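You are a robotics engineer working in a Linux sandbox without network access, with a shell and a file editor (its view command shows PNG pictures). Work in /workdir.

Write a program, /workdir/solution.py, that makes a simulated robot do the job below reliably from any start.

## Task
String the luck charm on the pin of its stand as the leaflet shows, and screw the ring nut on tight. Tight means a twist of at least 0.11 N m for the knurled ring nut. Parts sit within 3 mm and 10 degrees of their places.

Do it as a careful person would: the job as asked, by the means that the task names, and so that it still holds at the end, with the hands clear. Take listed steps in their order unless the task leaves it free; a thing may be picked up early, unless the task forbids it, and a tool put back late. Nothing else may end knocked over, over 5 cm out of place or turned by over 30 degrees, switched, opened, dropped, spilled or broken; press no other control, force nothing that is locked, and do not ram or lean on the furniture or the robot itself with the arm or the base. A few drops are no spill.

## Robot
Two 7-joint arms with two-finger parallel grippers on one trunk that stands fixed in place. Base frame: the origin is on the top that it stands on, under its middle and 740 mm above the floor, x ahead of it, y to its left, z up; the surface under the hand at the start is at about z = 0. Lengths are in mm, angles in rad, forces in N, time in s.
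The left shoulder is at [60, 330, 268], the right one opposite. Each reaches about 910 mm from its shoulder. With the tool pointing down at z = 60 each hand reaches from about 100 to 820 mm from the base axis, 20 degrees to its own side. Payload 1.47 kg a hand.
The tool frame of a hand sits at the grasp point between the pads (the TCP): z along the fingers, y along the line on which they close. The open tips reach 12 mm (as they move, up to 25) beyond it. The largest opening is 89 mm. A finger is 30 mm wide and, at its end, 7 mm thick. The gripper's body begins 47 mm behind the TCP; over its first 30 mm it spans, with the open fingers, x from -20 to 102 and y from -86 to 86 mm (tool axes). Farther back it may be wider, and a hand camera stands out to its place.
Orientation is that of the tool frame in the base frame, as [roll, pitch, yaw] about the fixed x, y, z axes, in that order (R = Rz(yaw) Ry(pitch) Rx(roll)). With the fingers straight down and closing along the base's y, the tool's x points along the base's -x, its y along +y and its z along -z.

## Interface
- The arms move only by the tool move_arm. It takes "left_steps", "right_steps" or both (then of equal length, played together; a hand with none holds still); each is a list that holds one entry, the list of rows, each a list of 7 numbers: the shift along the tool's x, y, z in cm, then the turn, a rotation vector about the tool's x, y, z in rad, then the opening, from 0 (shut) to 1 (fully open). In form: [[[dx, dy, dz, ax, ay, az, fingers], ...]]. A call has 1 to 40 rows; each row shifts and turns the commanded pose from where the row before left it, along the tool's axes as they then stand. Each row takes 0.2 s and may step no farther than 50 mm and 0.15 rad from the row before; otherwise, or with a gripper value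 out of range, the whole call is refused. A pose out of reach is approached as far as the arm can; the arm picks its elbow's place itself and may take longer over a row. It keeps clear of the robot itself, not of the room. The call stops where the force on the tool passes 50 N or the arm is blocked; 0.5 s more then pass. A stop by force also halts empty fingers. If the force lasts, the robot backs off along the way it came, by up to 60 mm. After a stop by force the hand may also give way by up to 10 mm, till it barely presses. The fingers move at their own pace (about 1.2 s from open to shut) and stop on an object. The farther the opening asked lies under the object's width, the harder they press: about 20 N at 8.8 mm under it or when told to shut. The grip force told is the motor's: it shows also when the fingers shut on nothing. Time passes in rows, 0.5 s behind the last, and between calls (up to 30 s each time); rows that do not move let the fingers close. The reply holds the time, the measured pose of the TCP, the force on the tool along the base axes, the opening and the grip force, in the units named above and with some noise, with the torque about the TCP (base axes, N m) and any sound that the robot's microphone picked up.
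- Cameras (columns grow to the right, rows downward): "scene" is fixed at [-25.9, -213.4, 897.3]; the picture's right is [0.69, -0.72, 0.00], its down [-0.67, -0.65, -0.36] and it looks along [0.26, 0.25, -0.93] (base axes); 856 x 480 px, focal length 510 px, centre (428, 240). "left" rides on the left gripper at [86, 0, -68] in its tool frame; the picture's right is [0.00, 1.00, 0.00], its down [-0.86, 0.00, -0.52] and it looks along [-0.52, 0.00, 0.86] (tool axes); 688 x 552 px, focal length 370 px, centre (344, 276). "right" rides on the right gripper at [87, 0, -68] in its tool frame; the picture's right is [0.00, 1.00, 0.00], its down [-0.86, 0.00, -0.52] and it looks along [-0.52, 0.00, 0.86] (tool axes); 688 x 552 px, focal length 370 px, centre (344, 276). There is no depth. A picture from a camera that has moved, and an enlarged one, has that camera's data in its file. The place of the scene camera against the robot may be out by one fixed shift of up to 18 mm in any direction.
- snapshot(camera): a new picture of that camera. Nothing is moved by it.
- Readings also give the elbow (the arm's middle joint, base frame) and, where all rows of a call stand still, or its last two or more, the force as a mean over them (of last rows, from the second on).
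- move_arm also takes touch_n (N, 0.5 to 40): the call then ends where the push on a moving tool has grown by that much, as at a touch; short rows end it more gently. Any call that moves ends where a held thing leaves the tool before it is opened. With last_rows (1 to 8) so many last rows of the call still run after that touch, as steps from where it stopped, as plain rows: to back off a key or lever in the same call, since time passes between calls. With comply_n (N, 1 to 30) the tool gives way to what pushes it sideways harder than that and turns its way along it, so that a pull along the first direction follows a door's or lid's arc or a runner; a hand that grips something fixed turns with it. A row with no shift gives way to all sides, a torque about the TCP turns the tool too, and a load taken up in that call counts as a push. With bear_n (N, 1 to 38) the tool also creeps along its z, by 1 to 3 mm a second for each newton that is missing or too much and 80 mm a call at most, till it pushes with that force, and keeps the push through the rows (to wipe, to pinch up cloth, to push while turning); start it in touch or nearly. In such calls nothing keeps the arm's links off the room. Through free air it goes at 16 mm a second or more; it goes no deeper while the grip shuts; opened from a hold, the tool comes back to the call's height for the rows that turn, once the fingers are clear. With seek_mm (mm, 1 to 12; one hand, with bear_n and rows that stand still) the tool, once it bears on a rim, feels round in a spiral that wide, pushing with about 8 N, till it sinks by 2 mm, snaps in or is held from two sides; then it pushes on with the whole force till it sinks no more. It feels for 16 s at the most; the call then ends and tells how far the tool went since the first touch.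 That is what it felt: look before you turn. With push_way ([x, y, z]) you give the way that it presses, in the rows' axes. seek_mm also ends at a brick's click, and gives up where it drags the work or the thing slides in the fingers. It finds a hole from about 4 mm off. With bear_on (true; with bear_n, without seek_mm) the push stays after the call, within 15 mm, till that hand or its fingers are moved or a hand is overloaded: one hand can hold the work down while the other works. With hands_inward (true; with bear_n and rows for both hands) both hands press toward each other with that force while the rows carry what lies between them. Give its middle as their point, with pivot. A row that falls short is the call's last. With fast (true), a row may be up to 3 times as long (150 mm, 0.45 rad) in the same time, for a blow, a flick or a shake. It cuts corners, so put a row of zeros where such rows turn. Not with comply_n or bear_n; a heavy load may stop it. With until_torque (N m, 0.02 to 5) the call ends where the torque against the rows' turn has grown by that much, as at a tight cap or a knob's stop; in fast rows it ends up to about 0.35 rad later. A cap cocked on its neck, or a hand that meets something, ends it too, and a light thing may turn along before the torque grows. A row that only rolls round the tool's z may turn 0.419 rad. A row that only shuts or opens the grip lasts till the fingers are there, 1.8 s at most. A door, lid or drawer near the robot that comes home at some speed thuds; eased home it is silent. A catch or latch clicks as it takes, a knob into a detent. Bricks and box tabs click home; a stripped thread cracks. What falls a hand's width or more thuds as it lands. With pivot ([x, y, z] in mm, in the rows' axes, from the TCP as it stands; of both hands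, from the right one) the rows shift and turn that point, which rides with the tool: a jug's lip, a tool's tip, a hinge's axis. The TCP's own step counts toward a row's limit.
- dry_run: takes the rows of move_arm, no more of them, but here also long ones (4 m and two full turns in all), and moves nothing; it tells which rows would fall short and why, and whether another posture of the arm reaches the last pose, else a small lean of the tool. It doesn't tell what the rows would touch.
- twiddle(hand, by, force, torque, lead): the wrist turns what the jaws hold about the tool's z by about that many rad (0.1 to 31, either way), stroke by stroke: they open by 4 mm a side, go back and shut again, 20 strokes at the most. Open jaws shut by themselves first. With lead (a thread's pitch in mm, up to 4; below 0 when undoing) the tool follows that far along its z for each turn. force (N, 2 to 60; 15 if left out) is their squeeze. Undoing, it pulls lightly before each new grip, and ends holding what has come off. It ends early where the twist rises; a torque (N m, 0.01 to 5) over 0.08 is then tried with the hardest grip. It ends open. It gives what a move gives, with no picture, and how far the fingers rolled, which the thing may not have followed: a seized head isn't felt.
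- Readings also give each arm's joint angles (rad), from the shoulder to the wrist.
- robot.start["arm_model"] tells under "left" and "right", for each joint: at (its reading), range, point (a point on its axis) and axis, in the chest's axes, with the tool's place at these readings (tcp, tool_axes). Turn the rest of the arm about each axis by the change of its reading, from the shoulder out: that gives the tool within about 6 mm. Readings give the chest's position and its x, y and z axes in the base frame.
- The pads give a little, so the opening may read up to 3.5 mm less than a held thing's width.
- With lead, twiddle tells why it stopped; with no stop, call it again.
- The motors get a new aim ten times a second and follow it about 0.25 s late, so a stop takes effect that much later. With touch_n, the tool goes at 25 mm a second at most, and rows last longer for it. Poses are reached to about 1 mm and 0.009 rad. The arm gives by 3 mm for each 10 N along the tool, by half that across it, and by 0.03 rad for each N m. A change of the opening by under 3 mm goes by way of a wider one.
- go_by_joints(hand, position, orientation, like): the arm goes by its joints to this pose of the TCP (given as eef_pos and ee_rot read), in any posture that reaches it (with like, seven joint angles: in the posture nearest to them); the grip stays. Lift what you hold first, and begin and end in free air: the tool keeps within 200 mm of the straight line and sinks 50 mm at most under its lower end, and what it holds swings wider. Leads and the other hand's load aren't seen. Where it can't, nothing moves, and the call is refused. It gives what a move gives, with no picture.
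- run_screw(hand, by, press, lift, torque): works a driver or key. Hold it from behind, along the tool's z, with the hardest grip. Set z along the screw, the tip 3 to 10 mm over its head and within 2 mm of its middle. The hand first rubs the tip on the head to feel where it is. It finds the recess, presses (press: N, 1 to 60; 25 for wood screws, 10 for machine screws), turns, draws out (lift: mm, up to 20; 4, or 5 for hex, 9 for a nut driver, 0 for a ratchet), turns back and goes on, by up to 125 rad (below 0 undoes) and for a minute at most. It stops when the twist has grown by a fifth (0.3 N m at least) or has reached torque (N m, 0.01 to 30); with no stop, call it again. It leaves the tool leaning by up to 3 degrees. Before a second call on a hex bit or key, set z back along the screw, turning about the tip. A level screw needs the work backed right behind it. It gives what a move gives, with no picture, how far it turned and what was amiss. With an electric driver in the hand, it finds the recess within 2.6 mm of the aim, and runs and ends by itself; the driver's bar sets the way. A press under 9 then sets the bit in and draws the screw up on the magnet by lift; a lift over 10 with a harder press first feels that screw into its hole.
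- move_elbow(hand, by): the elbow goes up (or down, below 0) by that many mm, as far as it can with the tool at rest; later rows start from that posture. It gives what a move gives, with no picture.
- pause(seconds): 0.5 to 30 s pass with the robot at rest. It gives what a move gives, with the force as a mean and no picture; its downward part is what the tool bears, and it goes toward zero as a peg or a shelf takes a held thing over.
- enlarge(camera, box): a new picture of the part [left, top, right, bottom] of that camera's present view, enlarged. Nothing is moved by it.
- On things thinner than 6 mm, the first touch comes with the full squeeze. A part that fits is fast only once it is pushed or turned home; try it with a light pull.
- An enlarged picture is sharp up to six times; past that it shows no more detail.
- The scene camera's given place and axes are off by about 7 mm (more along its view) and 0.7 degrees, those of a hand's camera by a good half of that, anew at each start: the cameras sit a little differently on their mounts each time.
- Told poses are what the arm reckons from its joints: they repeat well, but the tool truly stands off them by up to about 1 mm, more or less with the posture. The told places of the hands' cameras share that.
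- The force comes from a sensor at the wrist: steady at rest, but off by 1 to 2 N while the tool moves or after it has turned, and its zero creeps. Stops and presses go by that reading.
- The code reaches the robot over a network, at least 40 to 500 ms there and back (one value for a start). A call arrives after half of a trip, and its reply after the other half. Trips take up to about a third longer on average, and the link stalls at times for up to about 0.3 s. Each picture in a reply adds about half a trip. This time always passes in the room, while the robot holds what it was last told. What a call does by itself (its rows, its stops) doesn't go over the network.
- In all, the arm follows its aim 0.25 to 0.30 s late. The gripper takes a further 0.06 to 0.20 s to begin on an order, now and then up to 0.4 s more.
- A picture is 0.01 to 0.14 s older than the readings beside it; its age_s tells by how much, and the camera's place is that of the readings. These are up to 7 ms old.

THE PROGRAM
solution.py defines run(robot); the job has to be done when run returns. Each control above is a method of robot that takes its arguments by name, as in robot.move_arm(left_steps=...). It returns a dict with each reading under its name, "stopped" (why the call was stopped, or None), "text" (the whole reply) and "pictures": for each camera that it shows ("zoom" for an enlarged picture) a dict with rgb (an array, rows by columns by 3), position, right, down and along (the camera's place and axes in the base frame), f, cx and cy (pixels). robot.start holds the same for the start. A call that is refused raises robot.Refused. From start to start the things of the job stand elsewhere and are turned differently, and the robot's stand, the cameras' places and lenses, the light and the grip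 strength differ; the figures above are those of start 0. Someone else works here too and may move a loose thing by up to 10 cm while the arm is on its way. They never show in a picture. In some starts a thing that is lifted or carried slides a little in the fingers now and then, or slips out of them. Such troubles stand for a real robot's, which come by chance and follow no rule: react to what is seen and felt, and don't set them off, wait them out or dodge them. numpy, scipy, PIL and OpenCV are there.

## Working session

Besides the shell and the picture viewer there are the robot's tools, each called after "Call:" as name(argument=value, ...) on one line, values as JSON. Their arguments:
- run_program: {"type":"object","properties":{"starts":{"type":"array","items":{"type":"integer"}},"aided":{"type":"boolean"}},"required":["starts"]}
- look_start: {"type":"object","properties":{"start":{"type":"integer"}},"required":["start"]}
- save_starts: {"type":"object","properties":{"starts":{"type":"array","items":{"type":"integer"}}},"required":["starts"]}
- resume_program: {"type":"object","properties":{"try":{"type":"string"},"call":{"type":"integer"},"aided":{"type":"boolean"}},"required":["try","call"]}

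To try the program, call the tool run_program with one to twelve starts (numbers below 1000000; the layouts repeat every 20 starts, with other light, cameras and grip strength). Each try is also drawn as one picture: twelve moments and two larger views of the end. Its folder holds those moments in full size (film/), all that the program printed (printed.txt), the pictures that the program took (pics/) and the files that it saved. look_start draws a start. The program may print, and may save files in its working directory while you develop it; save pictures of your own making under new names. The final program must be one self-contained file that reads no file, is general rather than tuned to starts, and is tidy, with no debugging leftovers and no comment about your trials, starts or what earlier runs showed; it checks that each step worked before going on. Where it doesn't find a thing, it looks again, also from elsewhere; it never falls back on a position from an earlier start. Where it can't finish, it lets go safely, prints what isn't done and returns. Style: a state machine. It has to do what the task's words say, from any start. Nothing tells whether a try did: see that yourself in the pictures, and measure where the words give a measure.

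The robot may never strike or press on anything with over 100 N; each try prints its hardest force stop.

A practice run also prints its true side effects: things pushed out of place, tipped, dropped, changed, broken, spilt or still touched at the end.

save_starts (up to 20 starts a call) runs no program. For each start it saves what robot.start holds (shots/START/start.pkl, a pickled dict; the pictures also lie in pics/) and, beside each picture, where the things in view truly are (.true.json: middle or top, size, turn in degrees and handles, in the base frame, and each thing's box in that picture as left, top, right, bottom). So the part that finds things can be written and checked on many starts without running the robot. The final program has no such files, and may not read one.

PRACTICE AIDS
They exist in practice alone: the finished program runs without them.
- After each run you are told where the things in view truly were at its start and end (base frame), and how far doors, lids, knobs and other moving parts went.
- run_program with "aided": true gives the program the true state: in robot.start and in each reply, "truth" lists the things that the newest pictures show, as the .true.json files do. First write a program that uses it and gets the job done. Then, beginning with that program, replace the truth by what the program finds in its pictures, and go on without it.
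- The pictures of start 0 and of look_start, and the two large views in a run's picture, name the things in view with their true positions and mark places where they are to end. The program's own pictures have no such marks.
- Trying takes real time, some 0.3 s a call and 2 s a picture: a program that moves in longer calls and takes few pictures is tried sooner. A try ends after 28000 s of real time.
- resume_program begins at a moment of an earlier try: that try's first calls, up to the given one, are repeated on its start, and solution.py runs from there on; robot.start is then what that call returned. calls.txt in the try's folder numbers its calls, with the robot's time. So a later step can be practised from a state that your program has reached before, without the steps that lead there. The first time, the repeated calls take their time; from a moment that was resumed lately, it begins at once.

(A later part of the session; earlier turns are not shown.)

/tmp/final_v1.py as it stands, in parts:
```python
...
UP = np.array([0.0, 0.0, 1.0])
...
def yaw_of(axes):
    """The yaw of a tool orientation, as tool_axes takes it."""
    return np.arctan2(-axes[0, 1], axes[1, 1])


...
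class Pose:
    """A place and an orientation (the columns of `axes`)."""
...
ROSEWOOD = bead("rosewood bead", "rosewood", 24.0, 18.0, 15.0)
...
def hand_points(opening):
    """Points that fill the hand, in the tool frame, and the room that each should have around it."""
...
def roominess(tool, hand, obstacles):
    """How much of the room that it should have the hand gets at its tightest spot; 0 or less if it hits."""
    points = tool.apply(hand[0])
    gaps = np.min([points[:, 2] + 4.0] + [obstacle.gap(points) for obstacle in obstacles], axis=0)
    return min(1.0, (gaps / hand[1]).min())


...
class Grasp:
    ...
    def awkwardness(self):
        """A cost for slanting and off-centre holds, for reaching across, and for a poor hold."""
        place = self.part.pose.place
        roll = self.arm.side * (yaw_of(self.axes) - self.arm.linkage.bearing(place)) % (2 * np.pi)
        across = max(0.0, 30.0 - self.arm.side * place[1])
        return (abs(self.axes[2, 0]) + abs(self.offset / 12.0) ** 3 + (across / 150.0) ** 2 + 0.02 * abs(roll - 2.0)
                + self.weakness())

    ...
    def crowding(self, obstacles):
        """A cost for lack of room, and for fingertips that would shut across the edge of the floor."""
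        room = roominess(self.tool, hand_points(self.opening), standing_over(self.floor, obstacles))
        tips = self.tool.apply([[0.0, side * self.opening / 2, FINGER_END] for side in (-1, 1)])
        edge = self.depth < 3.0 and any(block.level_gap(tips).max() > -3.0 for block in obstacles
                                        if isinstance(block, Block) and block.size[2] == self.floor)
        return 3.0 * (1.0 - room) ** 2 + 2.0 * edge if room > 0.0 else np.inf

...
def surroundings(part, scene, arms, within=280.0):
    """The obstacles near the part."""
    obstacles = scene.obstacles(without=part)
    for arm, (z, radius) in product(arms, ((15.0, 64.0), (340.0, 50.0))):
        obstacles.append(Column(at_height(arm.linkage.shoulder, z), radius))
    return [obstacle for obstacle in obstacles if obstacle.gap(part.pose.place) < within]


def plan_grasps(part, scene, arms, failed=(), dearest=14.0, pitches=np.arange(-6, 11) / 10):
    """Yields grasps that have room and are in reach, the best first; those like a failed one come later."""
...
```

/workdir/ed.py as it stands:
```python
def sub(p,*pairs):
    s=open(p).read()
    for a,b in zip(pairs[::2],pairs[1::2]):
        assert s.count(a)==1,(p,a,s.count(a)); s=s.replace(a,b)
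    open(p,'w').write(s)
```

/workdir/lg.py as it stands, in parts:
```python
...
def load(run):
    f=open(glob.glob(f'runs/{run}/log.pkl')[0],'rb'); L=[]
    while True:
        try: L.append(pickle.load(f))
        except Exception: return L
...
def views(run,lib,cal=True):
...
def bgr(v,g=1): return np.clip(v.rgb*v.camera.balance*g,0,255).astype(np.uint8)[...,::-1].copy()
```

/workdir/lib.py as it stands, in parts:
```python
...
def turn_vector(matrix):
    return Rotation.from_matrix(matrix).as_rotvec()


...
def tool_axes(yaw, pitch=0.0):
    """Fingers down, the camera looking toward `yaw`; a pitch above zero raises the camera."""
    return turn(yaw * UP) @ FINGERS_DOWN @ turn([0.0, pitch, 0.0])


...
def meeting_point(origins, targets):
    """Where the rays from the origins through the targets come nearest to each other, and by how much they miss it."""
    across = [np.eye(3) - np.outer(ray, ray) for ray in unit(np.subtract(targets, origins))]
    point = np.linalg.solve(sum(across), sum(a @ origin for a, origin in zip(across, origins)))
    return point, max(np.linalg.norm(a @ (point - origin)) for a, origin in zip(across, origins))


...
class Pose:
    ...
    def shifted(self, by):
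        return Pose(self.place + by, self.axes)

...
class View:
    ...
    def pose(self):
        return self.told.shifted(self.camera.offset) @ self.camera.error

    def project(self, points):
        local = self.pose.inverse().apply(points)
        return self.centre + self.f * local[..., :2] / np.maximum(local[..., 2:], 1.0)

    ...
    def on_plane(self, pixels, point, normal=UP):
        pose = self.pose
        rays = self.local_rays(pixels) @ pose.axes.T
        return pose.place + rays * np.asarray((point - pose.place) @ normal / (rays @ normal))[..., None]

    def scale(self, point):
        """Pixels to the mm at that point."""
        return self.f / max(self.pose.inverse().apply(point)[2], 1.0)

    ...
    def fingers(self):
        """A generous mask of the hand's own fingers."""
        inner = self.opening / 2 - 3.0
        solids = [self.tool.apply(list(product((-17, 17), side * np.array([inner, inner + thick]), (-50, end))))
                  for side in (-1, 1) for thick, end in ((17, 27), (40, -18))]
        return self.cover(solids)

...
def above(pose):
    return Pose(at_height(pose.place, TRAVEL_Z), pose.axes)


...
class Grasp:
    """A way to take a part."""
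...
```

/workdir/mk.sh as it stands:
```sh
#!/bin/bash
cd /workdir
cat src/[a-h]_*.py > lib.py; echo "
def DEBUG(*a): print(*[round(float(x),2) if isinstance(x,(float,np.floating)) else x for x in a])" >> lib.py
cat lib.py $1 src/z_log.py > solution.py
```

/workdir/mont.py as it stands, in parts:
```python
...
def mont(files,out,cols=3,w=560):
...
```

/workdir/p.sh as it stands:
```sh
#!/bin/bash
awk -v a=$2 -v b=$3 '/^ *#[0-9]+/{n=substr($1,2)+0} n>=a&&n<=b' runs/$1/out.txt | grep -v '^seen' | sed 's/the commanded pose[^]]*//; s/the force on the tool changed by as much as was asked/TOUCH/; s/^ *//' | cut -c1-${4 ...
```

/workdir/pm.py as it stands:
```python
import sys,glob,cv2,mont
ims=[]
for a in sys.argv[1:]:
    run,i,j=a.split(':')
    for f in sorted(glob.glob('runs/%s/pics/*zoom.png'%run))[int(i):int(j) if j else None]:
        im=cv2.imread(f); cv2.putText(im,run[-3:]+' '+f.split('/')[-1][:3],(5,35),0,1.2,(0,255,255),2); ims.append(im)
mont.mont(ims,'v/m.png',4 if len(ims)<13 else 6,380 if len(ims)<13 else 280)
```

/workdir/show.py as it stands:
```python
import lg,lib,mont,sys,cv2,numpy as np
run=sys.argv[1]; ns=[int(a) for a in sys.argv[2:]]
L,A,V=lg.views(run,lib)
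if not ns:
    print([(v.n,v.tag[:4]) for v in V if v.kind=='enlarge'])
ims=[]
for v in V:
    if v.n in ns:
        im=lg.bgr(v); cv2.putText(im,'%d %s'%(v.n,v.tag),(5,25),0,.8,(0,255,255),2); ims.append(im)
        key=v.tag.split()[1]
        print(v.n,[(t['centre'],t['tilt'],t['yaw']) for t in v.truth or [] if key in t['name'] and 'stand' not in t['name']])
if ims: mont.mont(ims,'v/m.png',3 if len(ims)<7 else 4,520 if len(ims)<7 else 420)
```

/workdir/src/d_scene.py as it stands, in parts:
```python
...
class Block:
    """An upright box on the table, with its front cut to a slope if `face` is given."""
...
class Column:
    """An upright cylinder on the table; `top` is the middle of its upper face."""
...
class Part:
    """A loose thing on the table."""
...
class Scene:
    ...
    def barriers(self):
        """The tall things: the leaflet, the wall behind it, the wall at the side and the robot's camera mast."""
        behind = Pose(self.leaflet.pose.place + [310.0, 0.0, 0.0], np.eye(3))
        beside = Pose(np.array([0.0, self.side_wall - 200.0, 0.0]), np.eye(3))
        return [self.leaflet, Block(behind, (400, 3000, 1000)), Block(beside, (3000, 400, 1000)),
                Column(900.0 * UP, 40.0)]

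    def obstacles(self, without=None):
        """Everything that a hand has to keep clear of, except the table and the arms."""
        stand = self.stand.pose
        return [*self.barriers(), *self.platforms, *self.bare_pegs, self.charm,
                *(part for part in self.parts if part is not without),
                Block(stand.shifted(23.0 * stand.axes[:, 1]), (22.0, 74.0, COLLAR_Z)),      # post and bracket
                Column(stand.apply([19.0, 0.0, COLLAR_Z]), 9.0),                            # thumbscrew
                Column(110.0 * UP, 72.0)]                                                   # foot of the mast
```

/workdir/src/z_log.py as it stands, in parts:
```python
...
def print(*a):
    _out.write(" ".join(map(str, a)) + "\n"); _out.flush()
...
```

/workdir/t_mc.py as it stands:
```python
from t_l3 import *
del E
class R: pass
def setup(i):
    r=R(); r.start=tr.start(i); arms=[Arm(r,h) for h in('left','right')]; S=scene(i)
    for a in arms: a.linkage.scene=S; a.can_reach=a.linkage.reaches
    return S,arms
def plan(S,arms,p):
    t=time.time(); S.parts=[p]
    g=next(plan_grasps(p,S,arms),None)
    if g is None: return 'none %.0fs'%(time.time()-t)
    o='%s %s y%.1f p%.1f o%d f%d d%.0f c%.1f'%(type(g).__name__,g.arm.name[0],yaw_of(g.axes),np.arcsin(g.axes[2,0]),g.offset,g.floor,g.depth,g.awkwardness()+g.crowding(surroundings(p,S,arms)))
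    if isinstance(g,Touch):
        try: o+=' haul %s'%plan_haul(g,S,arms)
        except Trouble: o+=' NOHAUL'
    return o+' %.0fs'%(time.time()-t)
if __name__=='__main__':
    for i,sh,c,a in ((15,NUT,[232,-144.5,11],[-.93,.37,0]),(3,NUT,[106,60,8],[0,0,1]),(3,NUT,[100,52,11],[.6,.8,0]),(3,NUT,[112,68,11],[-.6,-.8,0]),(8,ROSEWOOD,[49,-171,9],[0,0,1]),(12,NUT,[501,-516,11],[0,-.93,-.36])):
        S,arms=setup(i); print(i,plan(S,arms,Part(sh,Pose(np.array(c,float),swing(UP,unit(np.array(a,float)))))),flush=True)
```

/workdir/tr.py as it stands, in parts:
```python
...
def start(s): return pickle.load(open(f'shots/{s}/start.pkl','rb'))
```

View /workdir/v/m.png

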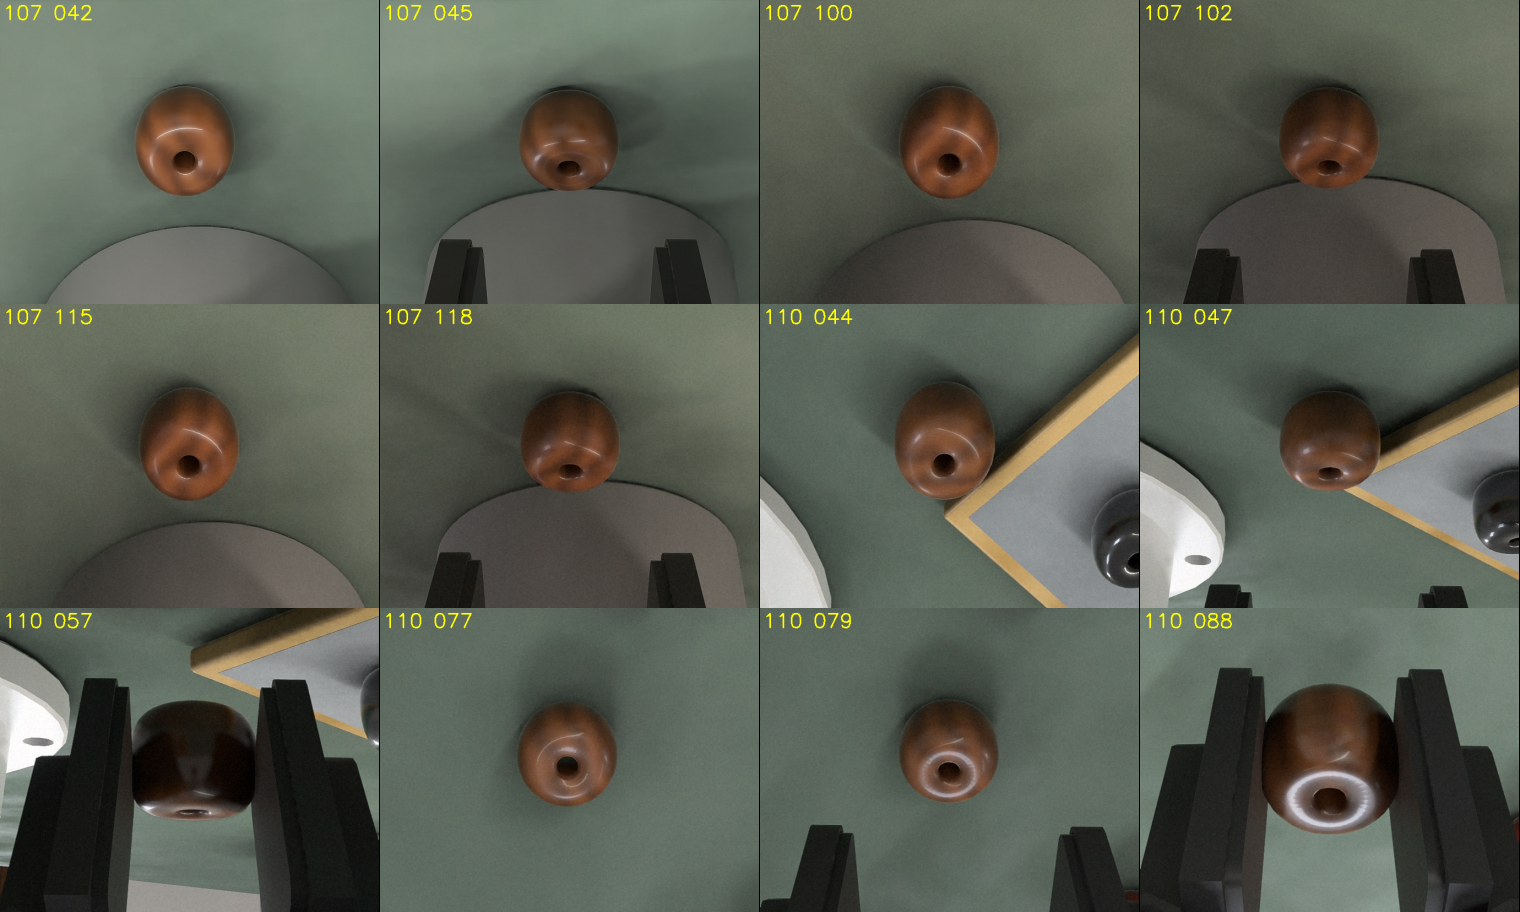

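```bash
cd /workdir && for r in $(ls runs | grep -E "start(7|27|47)$"); do [ -f runs/$r/out.txt ] && echo == $r && grep -m1 -A16 "^grasp" runs/$r/out.txt | grep -v "^seen" | cut -c1-150 | head -2;  done; ./p.sh 019_start47 36 52 200; python3 pm.py 022_start107:6:18; cat runs/022_start107/pics/045_zoom.json | head -c 600
```

```text
== 007_start7
== 009_start7
grasp right [ 80. -18.   9.] 3.01 -0.3 -8 3.02
   #27 57s go_by_joints r 0  [94.3, -19.9, 304.8] F [0.5, 0.3, 0.3] T -0.02 w 88.8 0.2 [ 0.2 -0.8  0.7  2.3  0.7  1.8  0.8] 
== 011_start27
grasp right [ 78. -18.   9.] 3.01 -0.3 -10 0.0 -0.2 3.6
   #29 55s go_by_joints r 0  [94.6, -20.2, 304.8] F [3.7, -7.6, -1.4] T -0.33 w 88.8 0.0 [ 0.2 -0.8  0.7  2.3  0.7  1.7  0.8] 
== 012_start27
grasp right [ 272. -404.   16.] -2.09 0.0 0 8.0 6.2 0.0
   #29 55s go_by_joints r 0  [271.9, -403.5, 304.5] F [3.8, -6.4, -1.7] T -0.01 w 88.8 0.0 [-0.4 -0.9  0.   2.5  0.   1.5 -1.4] 
== 019_start47
grasp Gright [ 76. -18.   9.] 2.88 -0.3 -10 0.0 -0.2 3.47
   #33 60s move_arm r 4  [92.6, -22.2, 246.6] F [-0.2, 0.3, 0.2] T 0.0 w 29.1 0.1 [ 0.2 -0.9  0.8  2.5  0.8  1.6  0.9] 
== 020_start7
grasp Gleft [338.  164.   13.1] 1.44 0.0 0 0.0 9.0 0.0
   #31 69s move_arm l 4  [338.8, 164.6, 246.2] F [-0.1, -0.6, 0.1] T 0.01 w 36.9 0.0 [ 0.3 -0.5  0.2  2.5  0.1  1.2 -1.3] 
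== 021_start27
grasp Gright [ 272. -404.   16.] -2.09 0.0 0 8.0 6.2 0.0
   #33 70s move_arm r 4  [271.9, -404.3, 246.8] F [4.0, -6.6, -1.3] T -0.02 w 33.2 0.0 [-0.4 -0.9  0.   2.7  0.   1.4 -1.4] 
#36 69s move_arm r 6 {'touch_n': 7.0} [94.4, -22.2, 79.9] F [-0.3, 0.0, 0.4] T 0.0 w 29.1 0.1 [ 0.  -0.7  1.3  2.7  1.2  1.2  0.7] 
#37 enlarge {'camera': 'right'} 
#38 dry_run  every row is in reach
STATE PICK rosewood bead
#39 71s move_arm r 2  [94.4, -22.1, 74.1] F [0.2, 0.3, -0.2] T 0.02 w 29.1 0.1 [ 0.  -0.7  1.3  2.7  1.2  1.1  0.7] 
#40 73s move_arm r 3 {'touch_n': 7.0} [94.4, -21.5, 37.0] F [0.0, -0.5, -0.2] T -0.02 w 29.1 0.1 [-0.1 -0.7  1.5  2.7  1.3  1.   0.6] 
#41 76s move_arm r 11 {'touch_n': 4.0} [94.6, -21.2, 28.3] F [0.0, 0.3, 0.1] T 0.01 w 29.1 0.1 [-0.2 -0.7  1.6  2.7  1.3  1.   0.6] ["stopped in row 10 (right hand): TOUCH; ]
#42 77s move_arm r 4 {'touch_n': 4.0} [94.7, -21.3, 28.3] F [-0.2, -0.1, 1.0] T 0.01 w 29.1 0.2 [-0.2 -0.7  1.6  2.7  1.3  1.   0.6] ["stopped in row 3 (right hand): TOUCH; ]
#43 enlarge {'camera': 'right'} 
#44 78s move_arm r 1  [94.7, -21.3, 28.5] F [-0.4, -0.5, 1.6] T -0.01 w 23.6 23.0 [-0.2 -0.7  1.6  2.7  1.3  1.   0.6] 
expected [-10.86   0.57  23.75] [-0.29 -0.   -0.96]
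#45 81s move_arm r 8  [94.1, -21.5, 53.3] F [-0.4, -0.1, 0.2] T -0.01 w 23.6 22.7 [-0.  -0.7  1.4  2.7  1.2  1.1  0.7] 
#46 enlarge {'camera': 'right'} 
held [-11.65  -0.36  24.77] [-0.35 -0.   -0.94] 0.47
STATE FIND_PIN rosewood bead
#47 dry_run  every row is in reach
#48 dry_run  every row is in reach
#49 dry_run  every row is in reach
#50 85s move_arm r 12  [95.1, -21.0, 305.9] F [-0.3, 0.3, 0.4] T 0.01 w 23.2 21.9 [ 0.2 -0.9  0.7  2.3  0.8  1.8  0.9] 
#51 87s go_by_joints r 0  [225.3, -163.5, 305.0] F [-0.7, 0.1, 0.0] T 0.02 w 22.9 26.0 [ 0.2 -0.6  0.3  2.3  0.2  1.8  0.1] 
#52 88s move_arm r 3  [225.0, -163.9, 261.6] F [-0.8, 0.2, 0.2] T 0.02 w 22.9 25.8 [ 0.2 -0.6  0.4  2.4  0.2  1.7  0.1] 

{"position": [192.8, -47.2, 119.9], "right": [-0.2589, -0.9659, -0.0001], "down": [-0.6448, 0.1728, 0.7446], "along": [-0.7192, 0.1929, -0.6676], "f": 1297.3, "cx": 344.0, "cy": 260.2, "age_s": 0.039}
```

View /workdir/v/m.png

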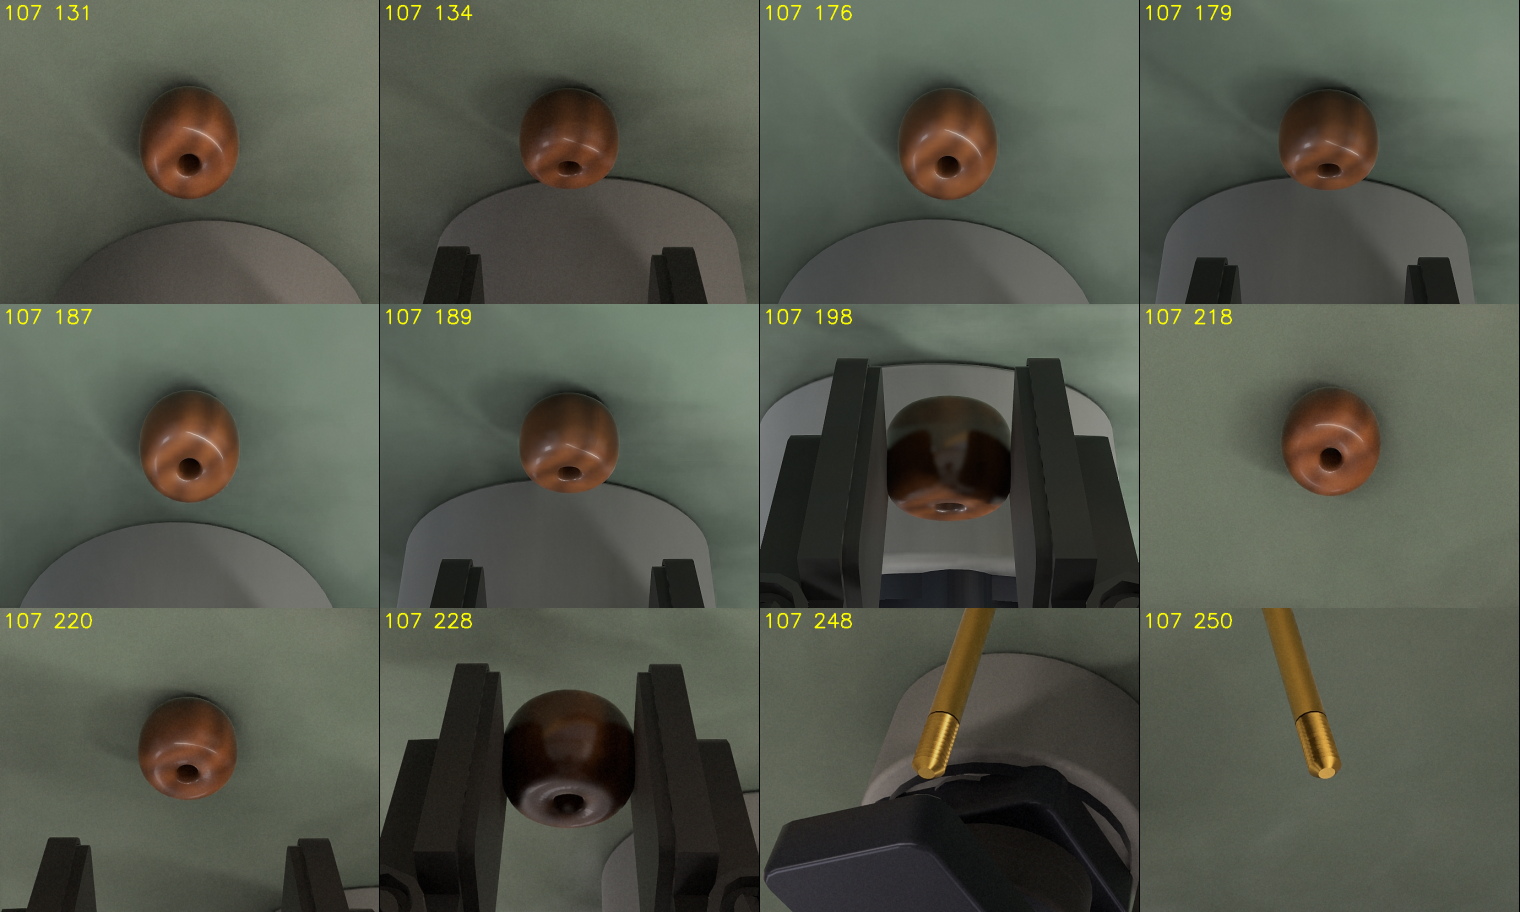

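```bash
cd /workdir && cat > t_mast.py <<'EOF'
import lg,lib,mont,sys,pickle
from lib import *
import os
if not os.path.exists('/tmp/mast.pkl'):
    W=[]
    for run in ('019_start47','021_start27','021_start16'):
        L,A,V=lg.views(run,lib)
        for v in V:
            if v.kind!='snapshot': continue
            p=v.project(np.array([30.,0,80]))
            if 60<p[0]<620 and 60<p[1]<480 and not v.fingers[int(p[1]),int(p[0])] and all(np.linalg.norm(v.pose.place-w.pose.place)>30 for w in W): W.append(v)
    pickle.dump(W,open('/tmp/mast.pkl','wb'))
W=pickle.load(open('/tmp/mast.pkl','rb'))
ims=[]
for v in W[:9]:
    c=v.project(np.array([20.,0,70])); k=2.6/v.scale(np.array([20.,0,70]))
    im=cv2.warpAffine(lg.bgr(v,1.6),np.array([[k,0,344-k*c[0]],[0,k,276-k*c[1]]]),(688,552),flags=cv2.INTER_CUBIC)
    def poly(P,col):
        q=(v.project(P)-c)*k+[344,276]; cv2.polylines(im,[q.round().astype(np.int32)],True,col,1,cv2.LINE_AA)
    exec(sys.argv[1])
    ims.append(im); print(v.pose.place)
mont.mont(ims,'v/m.png',3,600)
EOF
./mk.sh; cp /tmp/final_v1.py solution.py; python3 t_mast.py "poly(circle(72,110),(0,0,255)); poly(circle(50,0),(0,255,255)); poly(circle(40,150),(255,0,255))"
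```

```text
[205.01 -69.65 408.16]
[ 149.35 -125.22  407.95]
[209.43  65.32 409.09]
[144.26 121.14 409.89]
```

View /workdir/v/m.png

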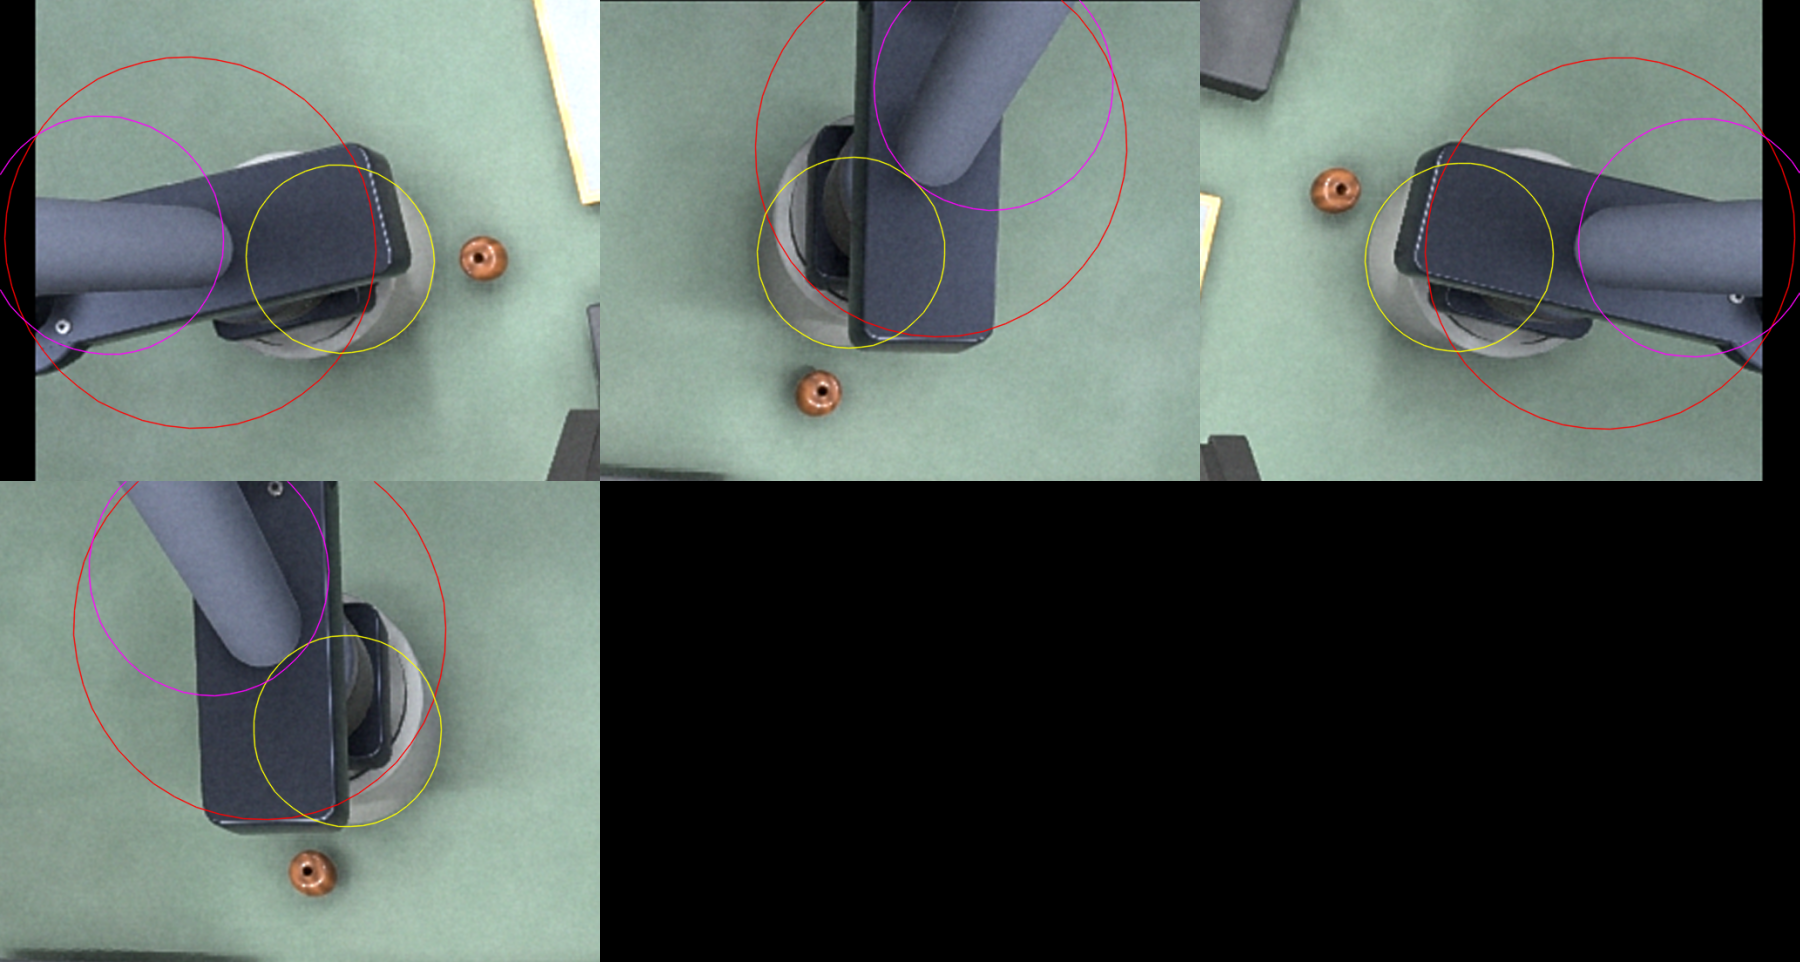

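```bash
cd /workdir && cat > t_mast2.py <<'EOF'
import pickle
from lib import *
W=pickle.load(open('/tmp/mast.pkl','rb'))
def tri(*obs):
    O,T=[],[]
    for i,(x,y) in obs:
        v=W[i]; c=v.project(np.array([20.,0,70])); k=2.6/v.scale(np.array([20.,0,70]))
        p=(np.array([x-600*(i%3),y-481*(i//3)])*688/600-[344,276])/k+c
        O.append(v.pose.place); T.append(v.on_plane(p,np.zeros(3)))
    print(meeting_point(O,T))
tri((0,(360,149)),(1,(992,339)),(2,(1413,270)),(3,(207,823)))
tri((0,(394,266)),(1,(863,340)),(2,(1448,149)),(3,(334,820)))
tri((0,(412,271)),(2,(1432,151)),(1,(850,346)),(3,(348,832)))
tri((0,(232,250)),(1,(937,186)),(2,(1576,250)),(3,(262,667)))
EOF
python3 t_mast2.py
```

```text
(array([ 85.12191464,  10.82596058, 146.19247888]), np.float64(20.102786664194014))
(array([ 56.68558614, -14.16628835,  61.67516046]), np.float64(23.923157644562163))
(array([ 56.79774623, -15.07080403,  45.06360796]), np.float64(26.276926330735943))
(array([ 10.63023022,  -0.3426086 , 104.05918659]), np.float64(4.265049800256392))
```

```bash
cd /workdir && sed -i 's/(3,(207,823))/(3,(XX))/; s/(3,(334,820))/(3,(207,823))/; s/(3,(XX))/(3,(334,820))/' t_mast2.py; echo "tri((0,(412,271)),(2,(1432,151)),(1,(850,346)),(3,(240,833)))" >> t_mast2.py; python3 t_mast2.py; python3 t_mast.py "[poly(np.array([[73,-25,z],[73,25,z],[-150,25,z],[-150,-25,z]]),(0,0,255)) for z in (100,85)]; poly(circle(50,0),(0,255,255)); poly(circle(50,50),(0,255,255)); poly(circle(15,100),(255,0,255)); poly(circle(15,150),(255,0,255))"
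```

```text
(array([ 70.66037723,  24.38694743, 104.06325747]), np.float64(1.745352227924797))
(array([ 71.15656157, -25.21631511, 104.41238304]), np.float64(3.221660919990476))
(array([ 56.79774623, -15.07080403,  45.06360796]), np.float64(26.276926330735943))
(array([ 10.63023022,  -0.3426086 , 104.05918659]), np.float64(4.265049800256392))
(array([ 69.10407543, -25.19220055,  83.68201389]), np.float64(4.129177538569775))
[205.01 -69.65 408.16]
[ 149.35 -125.22  407.95]
[209.43  65.32 409.09]
[144.26 121.14 409.89]
```

View /workdir/v/m.png

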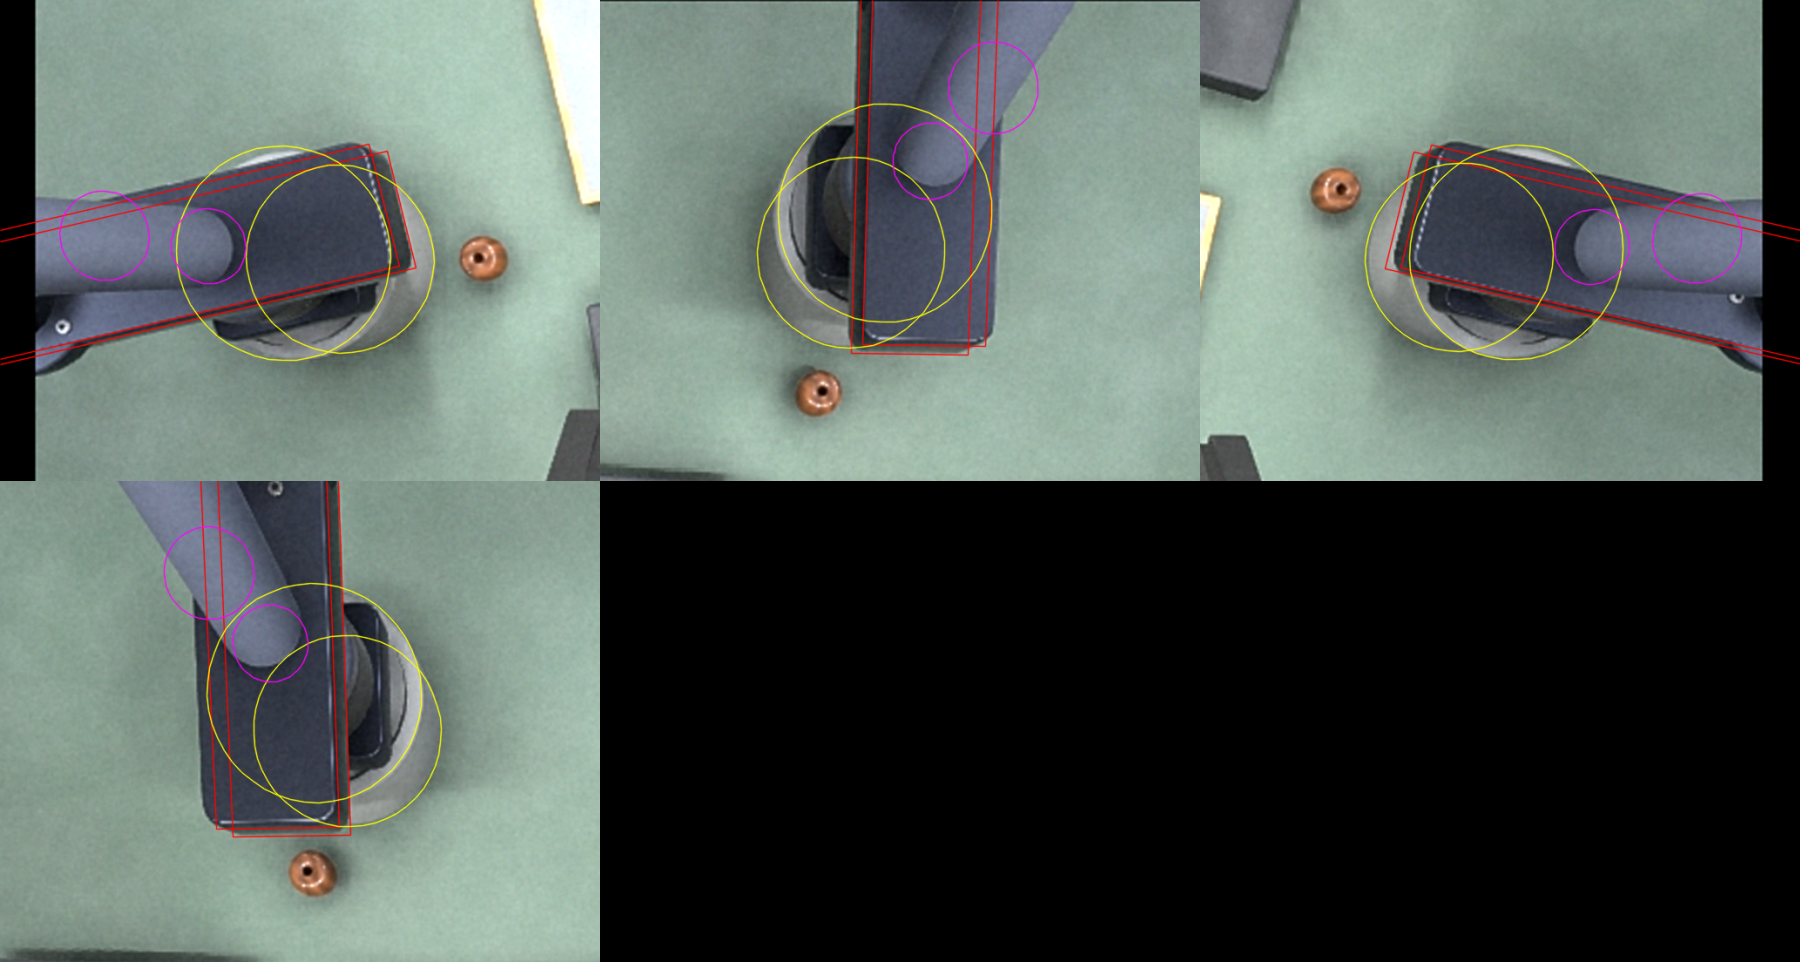

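```bash
cd /workdir && python3 - <<'EOF'
import json,cv2,numpy as np
for n in ('042','045','176','179','187','189'):
    d=json.load(open(f'runs/022_start107/pics/{n}_zoom.json')); im=cv2.imread(f'runs/022_start107/pics/{n}_zoom.png').astype(float)
    m=(im[...,2]>1.15*im[...,1]); y,x=np.nonzero(m); u=(np.percentile(x,[.3,99.7]).mean()-d['cx'])/d['f']; v=(np.percentile(y,[.3,99.7]).mean()-d['cy'])/d['f']
    r=u*np.array(d['right'])+v*np.array(d['down'])+d['along']; p=np.array(d['position']); print(n,(p+r*(9-p[2])/r[2]).round(1),p,np.round(d['right'],2),np.round(d['along'],2))
EOF
python3 show.py 019_start47 43 46
```

```text
042 [ 72.6 -14.6   9. ] [192.5 -48.9 229.2] [-0.26 -0.96 -0.01] [-0.72  0.2  -0.66]
045 [ 73.9 -15.    9. ] [192.8 -47.2 119.9] [-0.26 -0.97 -0.  ] [-0.72  0.19 -0.67]
176 [47.1 54.6  9. ] [127.7 159.2 219.9] [ 0.8 -0.6 -0. ] [-0.49 -0.64 -0.59]
179 [47.7 55.7  9. ] [126.  158.9 109.3] [ 0.79 -0.61  0.  ] [-0.49 -0.64 -0.59]
187 [46.9 54.5  9. ] [127.  158.4 219.5] [ 0.79 -0.61 -0.  ] [-0.49 -0.64 -0.59]
189 [48.  56.1  9. ] [126.8 158.4 108.9] [ 0.79 -0.61 -0.  ] [-0.49 -0.64 -0.59]
43 [([77.0, -17.0, 9.0], 0, -108.0)]
46 [([77.0, -17.0, 34.0], 0, -108.0)]
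```

View /workdir/v/m.png

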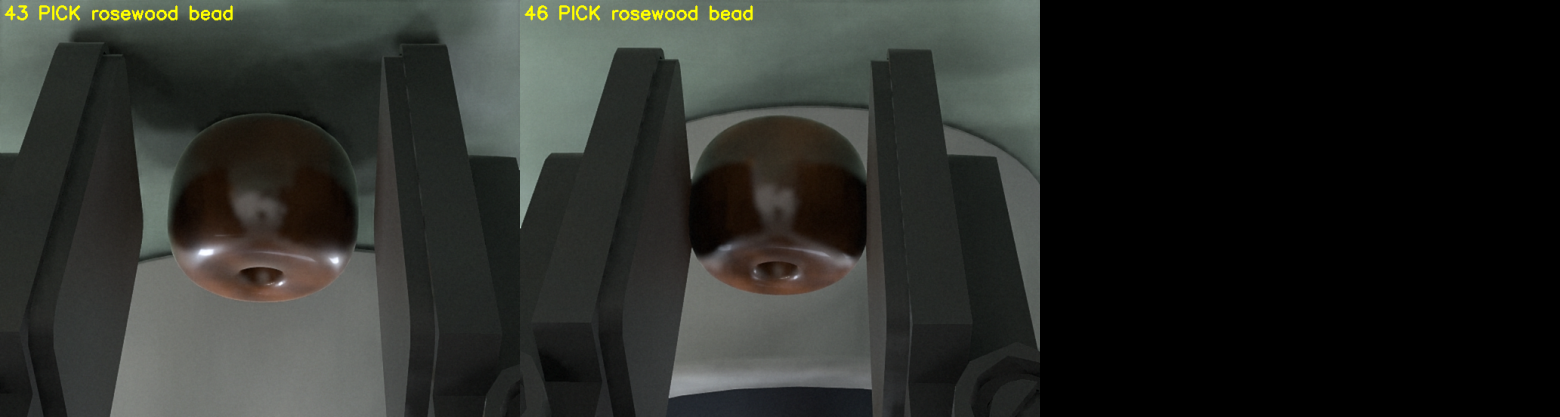

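```bash
cd /workdir && cat > solution.py <<'EOF'
def run(robot):
    r = robot.snapshot(camera="right")
    print(robot.start.get("right_eef_pos"), robot.start.get("right_width"), [(t["centre"], t["tilt"]) for t in r["truth"] if "rosewood" in t["name"]])
EOF
```

```text
(no output)
```

Call:
resume_program(try="022_start107", call=42, aided=true)

```text
start 107: the program ran to its end; ended at 82 s after 1 calls; force stops 0; side effects: none; picture: runs/023_start107/film.png
truly, at the start (base frame, mm): stringing stand middle [189.0, -124.0, 106.0], turned -93.0 degrees; large brass coin middle [185.0, -250.0, 19.0], turned -90.0 degrees; jade disc middle [255.0, -250.0, 23.0], turned -90.0 degrees; lacquer bead middle [337.0, 164.0, 13.0], turned 123.0 degrees; jade disc middle [255.0, -325.0, 23.0], turned -90.0 degrees; large brass coin middle [185.0, -325.0, 19.0], turned -90.0 degrees; porcelain bead middle [317.0, 248.0, 9.0], turned -9.0 degrees; knurled ring nut middle [272.0, -403.0, 27.0], turned 141.0 degrees; luck charm leaflet middle [419.0, -108.0, 133.0], turned -91.0 degrees; coin board middle [220.0, -315.0, 11.0], turned -90.0 degrees; amber bead middle [238.0, 34.0, 18.0], turned -90.0 degrees; bead board middle [203.0, 99.0, 4.0], turned -90.0 degrees
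truly, at the end (base frame, mm): stringing stand middle [189.0, -124.0, 106.0], turned -93.0 degrees; rosewood bead middle [50.0, 58.0, 9.0], turned -118.0 degrees; jade disc middle [255.0, -250.0, 23.0], turned -90.0 degrees; lacquer bead middle [337.0, 164.0, 13.0], turned 123.0 degrees; jade disc middle [255.0, -325.0, 23.0], turned -90.0 degrees; large brass coin middle [185.0, -325.0, 19.0], turned -90.0 degrees; porcelain bead middle [317.0, 248.0, 9.0], turned -9.0 degrees; knurled ring nut middle [272.0, -403.0, 27.0], turned 141.0 degrees; amber bead middle [238.0, 34.0, 18.0], turned -90.0 degrees; bead board middle [203.0, 99.0, 4.0], turned -90.0 degrees; onyx bead middle [168.0, 164.0, 17.0], turned -90.0 degrees; coin board middle [220.0, -315.0, 11.0], turned -90.0 degrees; luck charm leaflet middle [419.0, -108.0, 133.0], turned -91.0 degrees; red t-shirt middle [99.0, 657.0, 43.0], its own corners (two of the hem, then the upper outer ends) [[18.0, 669.0, 7.0], [107.0, 684.0, 6.0], [118.0, 557.0, 6.0], [45.0, 733.0, 7.0]], the middle of its top edge [187.0, 597.0, 7.0], 16% lying open; bamboo washing basket middle [0.0, 650.0, 38.0], turned -90.0 degrees
[92.6, -21.3, 28.2] 30.0 [([50.0, 58.0, 9.0], 0)]
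```

```bash
cd /workdir && python3 - <<'EOF'
from ed import sub
sub('src/d_scene.py','''                Column(110.0 * UP, 72.0)]                                                   # foot of the mast
''','''                Column(85.0 * UP, 51.0),                                                    # foot of the mast
                Block(Pose(np.zeros(3), np.eye(3)), (143.0, 56.0, 106.0))]                  # the plate on it
''','Column(900.0 * UP, 40.0)','Column(900.0 * UP, 25.0)')
EOF
./mk.sh; cp /tmp/final_v1.py solution.py; cat > t_m3.py <<'EOF'
from t_mc import *
import itertools
for i,sh,c in ((7,ROSEWOOD,[77,-17,9]),(7,ROSEWOOD,[75,-16,9]),(7,ROSEWOOD,[50,58,9]),(13,ROSEWOOD,[106,62,9]),(10,ROSEWOOD,[165,300,9])):
    S,arms=setup(i); p=Part(sh,Pose(np.array(c,float),np.eye(3))); S.parts=[p]; print(i,c)
    for g in itertools.islice(plan_grasps(p,S,arms),5):
        print('   %s %s y%.2f p%.1f o%d f%d d%.1f c%.2f room %.2f'%(type(g).__name__,g.arm.name[0],yaw_of(g.axes),np.arcsin(g.axes[2,0]),g.offset,g.floor,g.depth,g.awkwardness()+g.crowding(surroundings(p,S,arms)),roominess(g.tool,hand_points(g.opening),surroundings(p,S,arms))))
EOF
python3 t_m3.py
```

```text
7 [77, -17, 9]
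   Grasp r y3.01 p-0.4 o-10 f0 d-2.8 c3.81 room 0.61
   Grasp r y2.75 p-0.3 o-4 f0 d1.7 c3.88 room 0.14
   Grasp l y3.01 p-0.4 o-10 f0 d-2.8 c3.89 room 0.61
   Grasp l y2.75 p-0.3 o-4 f0 d1.7 c3.96 room 0.14
   Grasp r y3.01 p-0.3 o-10 f0 d-0.2 c3.98 room 0.31
7 [75, -16, 9]
   Grasp r y3.01 p-0.4 o-10 f0 d-2.8 c4.48 room 0.38
   Grasp l y3.01 p-0.4 o-10 f0 d-2.8 c4.56 room 0.38
   Grasp r y3.01 p-0.3 o-10 f0 d-0.2 c4.74 room 0.15
   Grasp l y3.01 p-0.3 o-10 f0 d-0.2 c4.82 room 0.15
   Grasp l y2.88 p-0.3 o-10 f0 d-0.2 c4.87 room 0.14
7 [50, 58, 9]
   Grasp r y-1.83 p-0.3 o0 f0 d2.9 c1.95 room 0.70
   Grasp r y-1.70 p-0.3 o-4 f0 d1.7 c2.03 room 0.84
   Grasp r y-1.96 p-0.3 o-4 f0 d1.7 c2.09 room 0.80
   Grasp r y-1.70 p-0.2 o-7 f0 d2.9 c2.09 room 0.61
   Grasp r y-1.96 p-0.4 o0 f0 d1.5 c2.23 room 1.00
13 [106, 62, 9]
   Grasp l y1.57 p0.1 o7 f0 d5.0 c0.80 room 0.76
   Grasp l y1.57 p0.2 o0 f0 d4.3 c0.82 room 0.91
   Grasp l y-0.00 p0.2 o0 f0 d4.3 c0.84 room 0.88
   Grasp l y-2.49 p-0.2 o4 f0 d5.1 c0.98 room 0.70
   Grasp l y-2.23 p-0.2 o4 f0 d5.1 c0.99 room 0.70
10 [165, 300, 9]
   Grasp l y-2.09 p-0.6 o0 f0 d-1.5 c3.08 room 0.98
   Grasp l y2.09 p-0.5 o10 f0 d5.5 c3.23 room 0.34
   Grasp l y-2.36 p-0.5 o-7 f0 d-3.8 c3.46 room 0.92
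   Grasp l y1.70 p-0.6 o10 f0 d5.3 c3.72 room 0.30
   Grasp l y1.83 p-0.6 o10 f0 d5.3 c3.72 room 0.30
```

```bash
cd /workdir && cat > /tmp/x_dry.py <<'EOF'

def run(robot):
    s = robot.start
    tool = Pose(np.array(s["right_eef_pos"], float), Rotation.from_euler("xyz", s["right_ee_rot"]).as_matrix())
    def rows(poses):
        out, a = [], tool
        for b in poses:
            out.append([*((b.place - a.place) @ a.axes / 10), *turn_vector(a.axes.T @ b.axes), 30 / 88.7]); a = b
        return np.array(out).tolist()
    part = Part(ROSEWOOD, Pose(np.array([77., -17, 9]), np.eye(3)))
    for pitch in (-0.1, -0.2, -0.3, -0.4, -0.5):
        for offset in (-10, -7, -4, 0, 4):
            o = ''
            for slant in (0, 1):
                for yaw in (2.36, 2.62, 2.75, 2.88, 3.14):
                    g = Grasp(part, None, tool_axes(yaw, pitch), offset, 0.0).tool
                    h = g.shifted(-100 * g.axis) if slant else g.shifted(100 * UP)
                    t = robot.dry_run(right_steps=[rows([above(h), h, g])])["text"]
                    o += '+' if 'every row' in t else 'b' if "body" in t else '?'
                o += '  '
            print(pitch, offset, o)
EOF
cat lib.py /tmp/x_dry.py > solution.py
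```

```text
(no output)
```

Call:
resume_program(try="022_start107", call=31, aided=true)

```text
start 107: the program ran to its end; ended at 96 s after 250 calls; force stops 0; side effects: none; picture: runs/024_start107/film.png
truly, at the start (base frame, mm): stringing stand middle [189.0, -124.0, 106.0], turned -93.0 degrees; large brass coin middle [185.0, -250.0, 19.0], turned -90.0 degrees; jade disc middle [255.0, -250.0, 23.0], turned -90.0 degrees; lacquer bead middle [337.0, 164.0, 13.0], turned 123.0 degrees; jade disc middle [255.0, -325.0, 23.0], turned -90.0 degrees; large brass coin middle [185.0, -325.0, 19.0], turned -90.0 degrees; porcelain bead middle [317.0, 248.0, 9.0], turned -9.0 degrees; knurled ring nut middle [272.0, -403.0, 27.0], turned 141.0 degrees; luck charm leaflet middle [419.0, -108.0, 133.0], turned -91.0 degrees; coin board middle [220.0, -315.0, 11.0], turned -90.0 degrees; amber bead middle [238.0, 34.0, 18.0], turned -90.0 degrees; bead board middle [203.0, 99.0, 4.0], turned -90.0 degrees
truly, at the end (base frame, mm): stringing stand middle [189.0, -124.0, 106.0], turned -93.0 degrees; rosewood bead middle [77.0, -17.0, 9.0], turned -108.0 degrees; large brass coin middle [185.0, -250.0, 19.0], turned -90.0 degrees; jade disc middle [255.0, -250.0, 23.0], turned -90.0 degrees; lacquer bead middle [337.0, 164.0, 13.0], turned 123.0 degrees; jade disc middle [255.0, -325.0, 23.0], turned -90.0 degrees; large brass coin middle [185.0, -325.0, 19.0], turned -90.0 degrees; porcelain bead middle [317.0, 248.0, 9.0], turned -9.0 degrees; knurled ring nut middle [272.0, -403.0, 27.0], turned 141.0 degrees; amber bead middle [238.0, 34.0, 18.0], turned -90.0 degrees; bead board middle [203.0, 99.0, 4.0], turned -90.0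 degrees; red t-shirt middle [99.0, 657.0, 43.0], its own corners (two of the hem, then the upper outer ends) [[18.0, 669.0, 7.0], [107.0, 684.0, 6.0], [118.0, 557.0, 6.0], [45.0, 733.0, 7.0]], the middle of its top edge [187.0, 597.0, 7.0], 16% lying open; onyx bead middle [168.0, 164.0, 17.0], turned -90.0 degrees; luck charm leaflet middle [419.0, -108.0, 133.0], turned -91.0 degrees; bamboo washing basket middle [0.0, 650.0, 38.0], turned -90.0 degrees; coin board middle [220.0, -315.0, 11.0], turned -90.0 degrees
-0.1 -10 +++++  +++++  
-0.1 -7 +++++  +++++  
-0.1 -4 +++++  +++++  
-0.1 0 +++++  +++++  
-0.1 4 b++++  b++++  
-0.2 -10 +++++  +++++  
-0.2 -7 +++++  +++++  
-0.2 -4 +++++  +++++  
-0.2 0 +++++  +++++  
-0.2 4 b++++  +++++  
-0.3 -10 +++++  +++++  
-0.3 -7 +++++  +++++  
-0.3 -4 +++++  +++++  
-0.3 0 +++++  +++++  
-0.3 4 b++++  +++++  
-0.4 -10 +++++  +++++  
-0.4 -7 +++++  +++++  
-0.4 -4 +++++  +++++  
-0.4 0 +++++  +++++  
-0.4 4 b++++  +++++  
-0.5 -10 +++++  +++++  
-0.5 -7 +++++  +++++  
-0.5 -4 +++++  +++++  
-0.5 0 +++++  +++++  
-0.5 4 b++++  +++++
```

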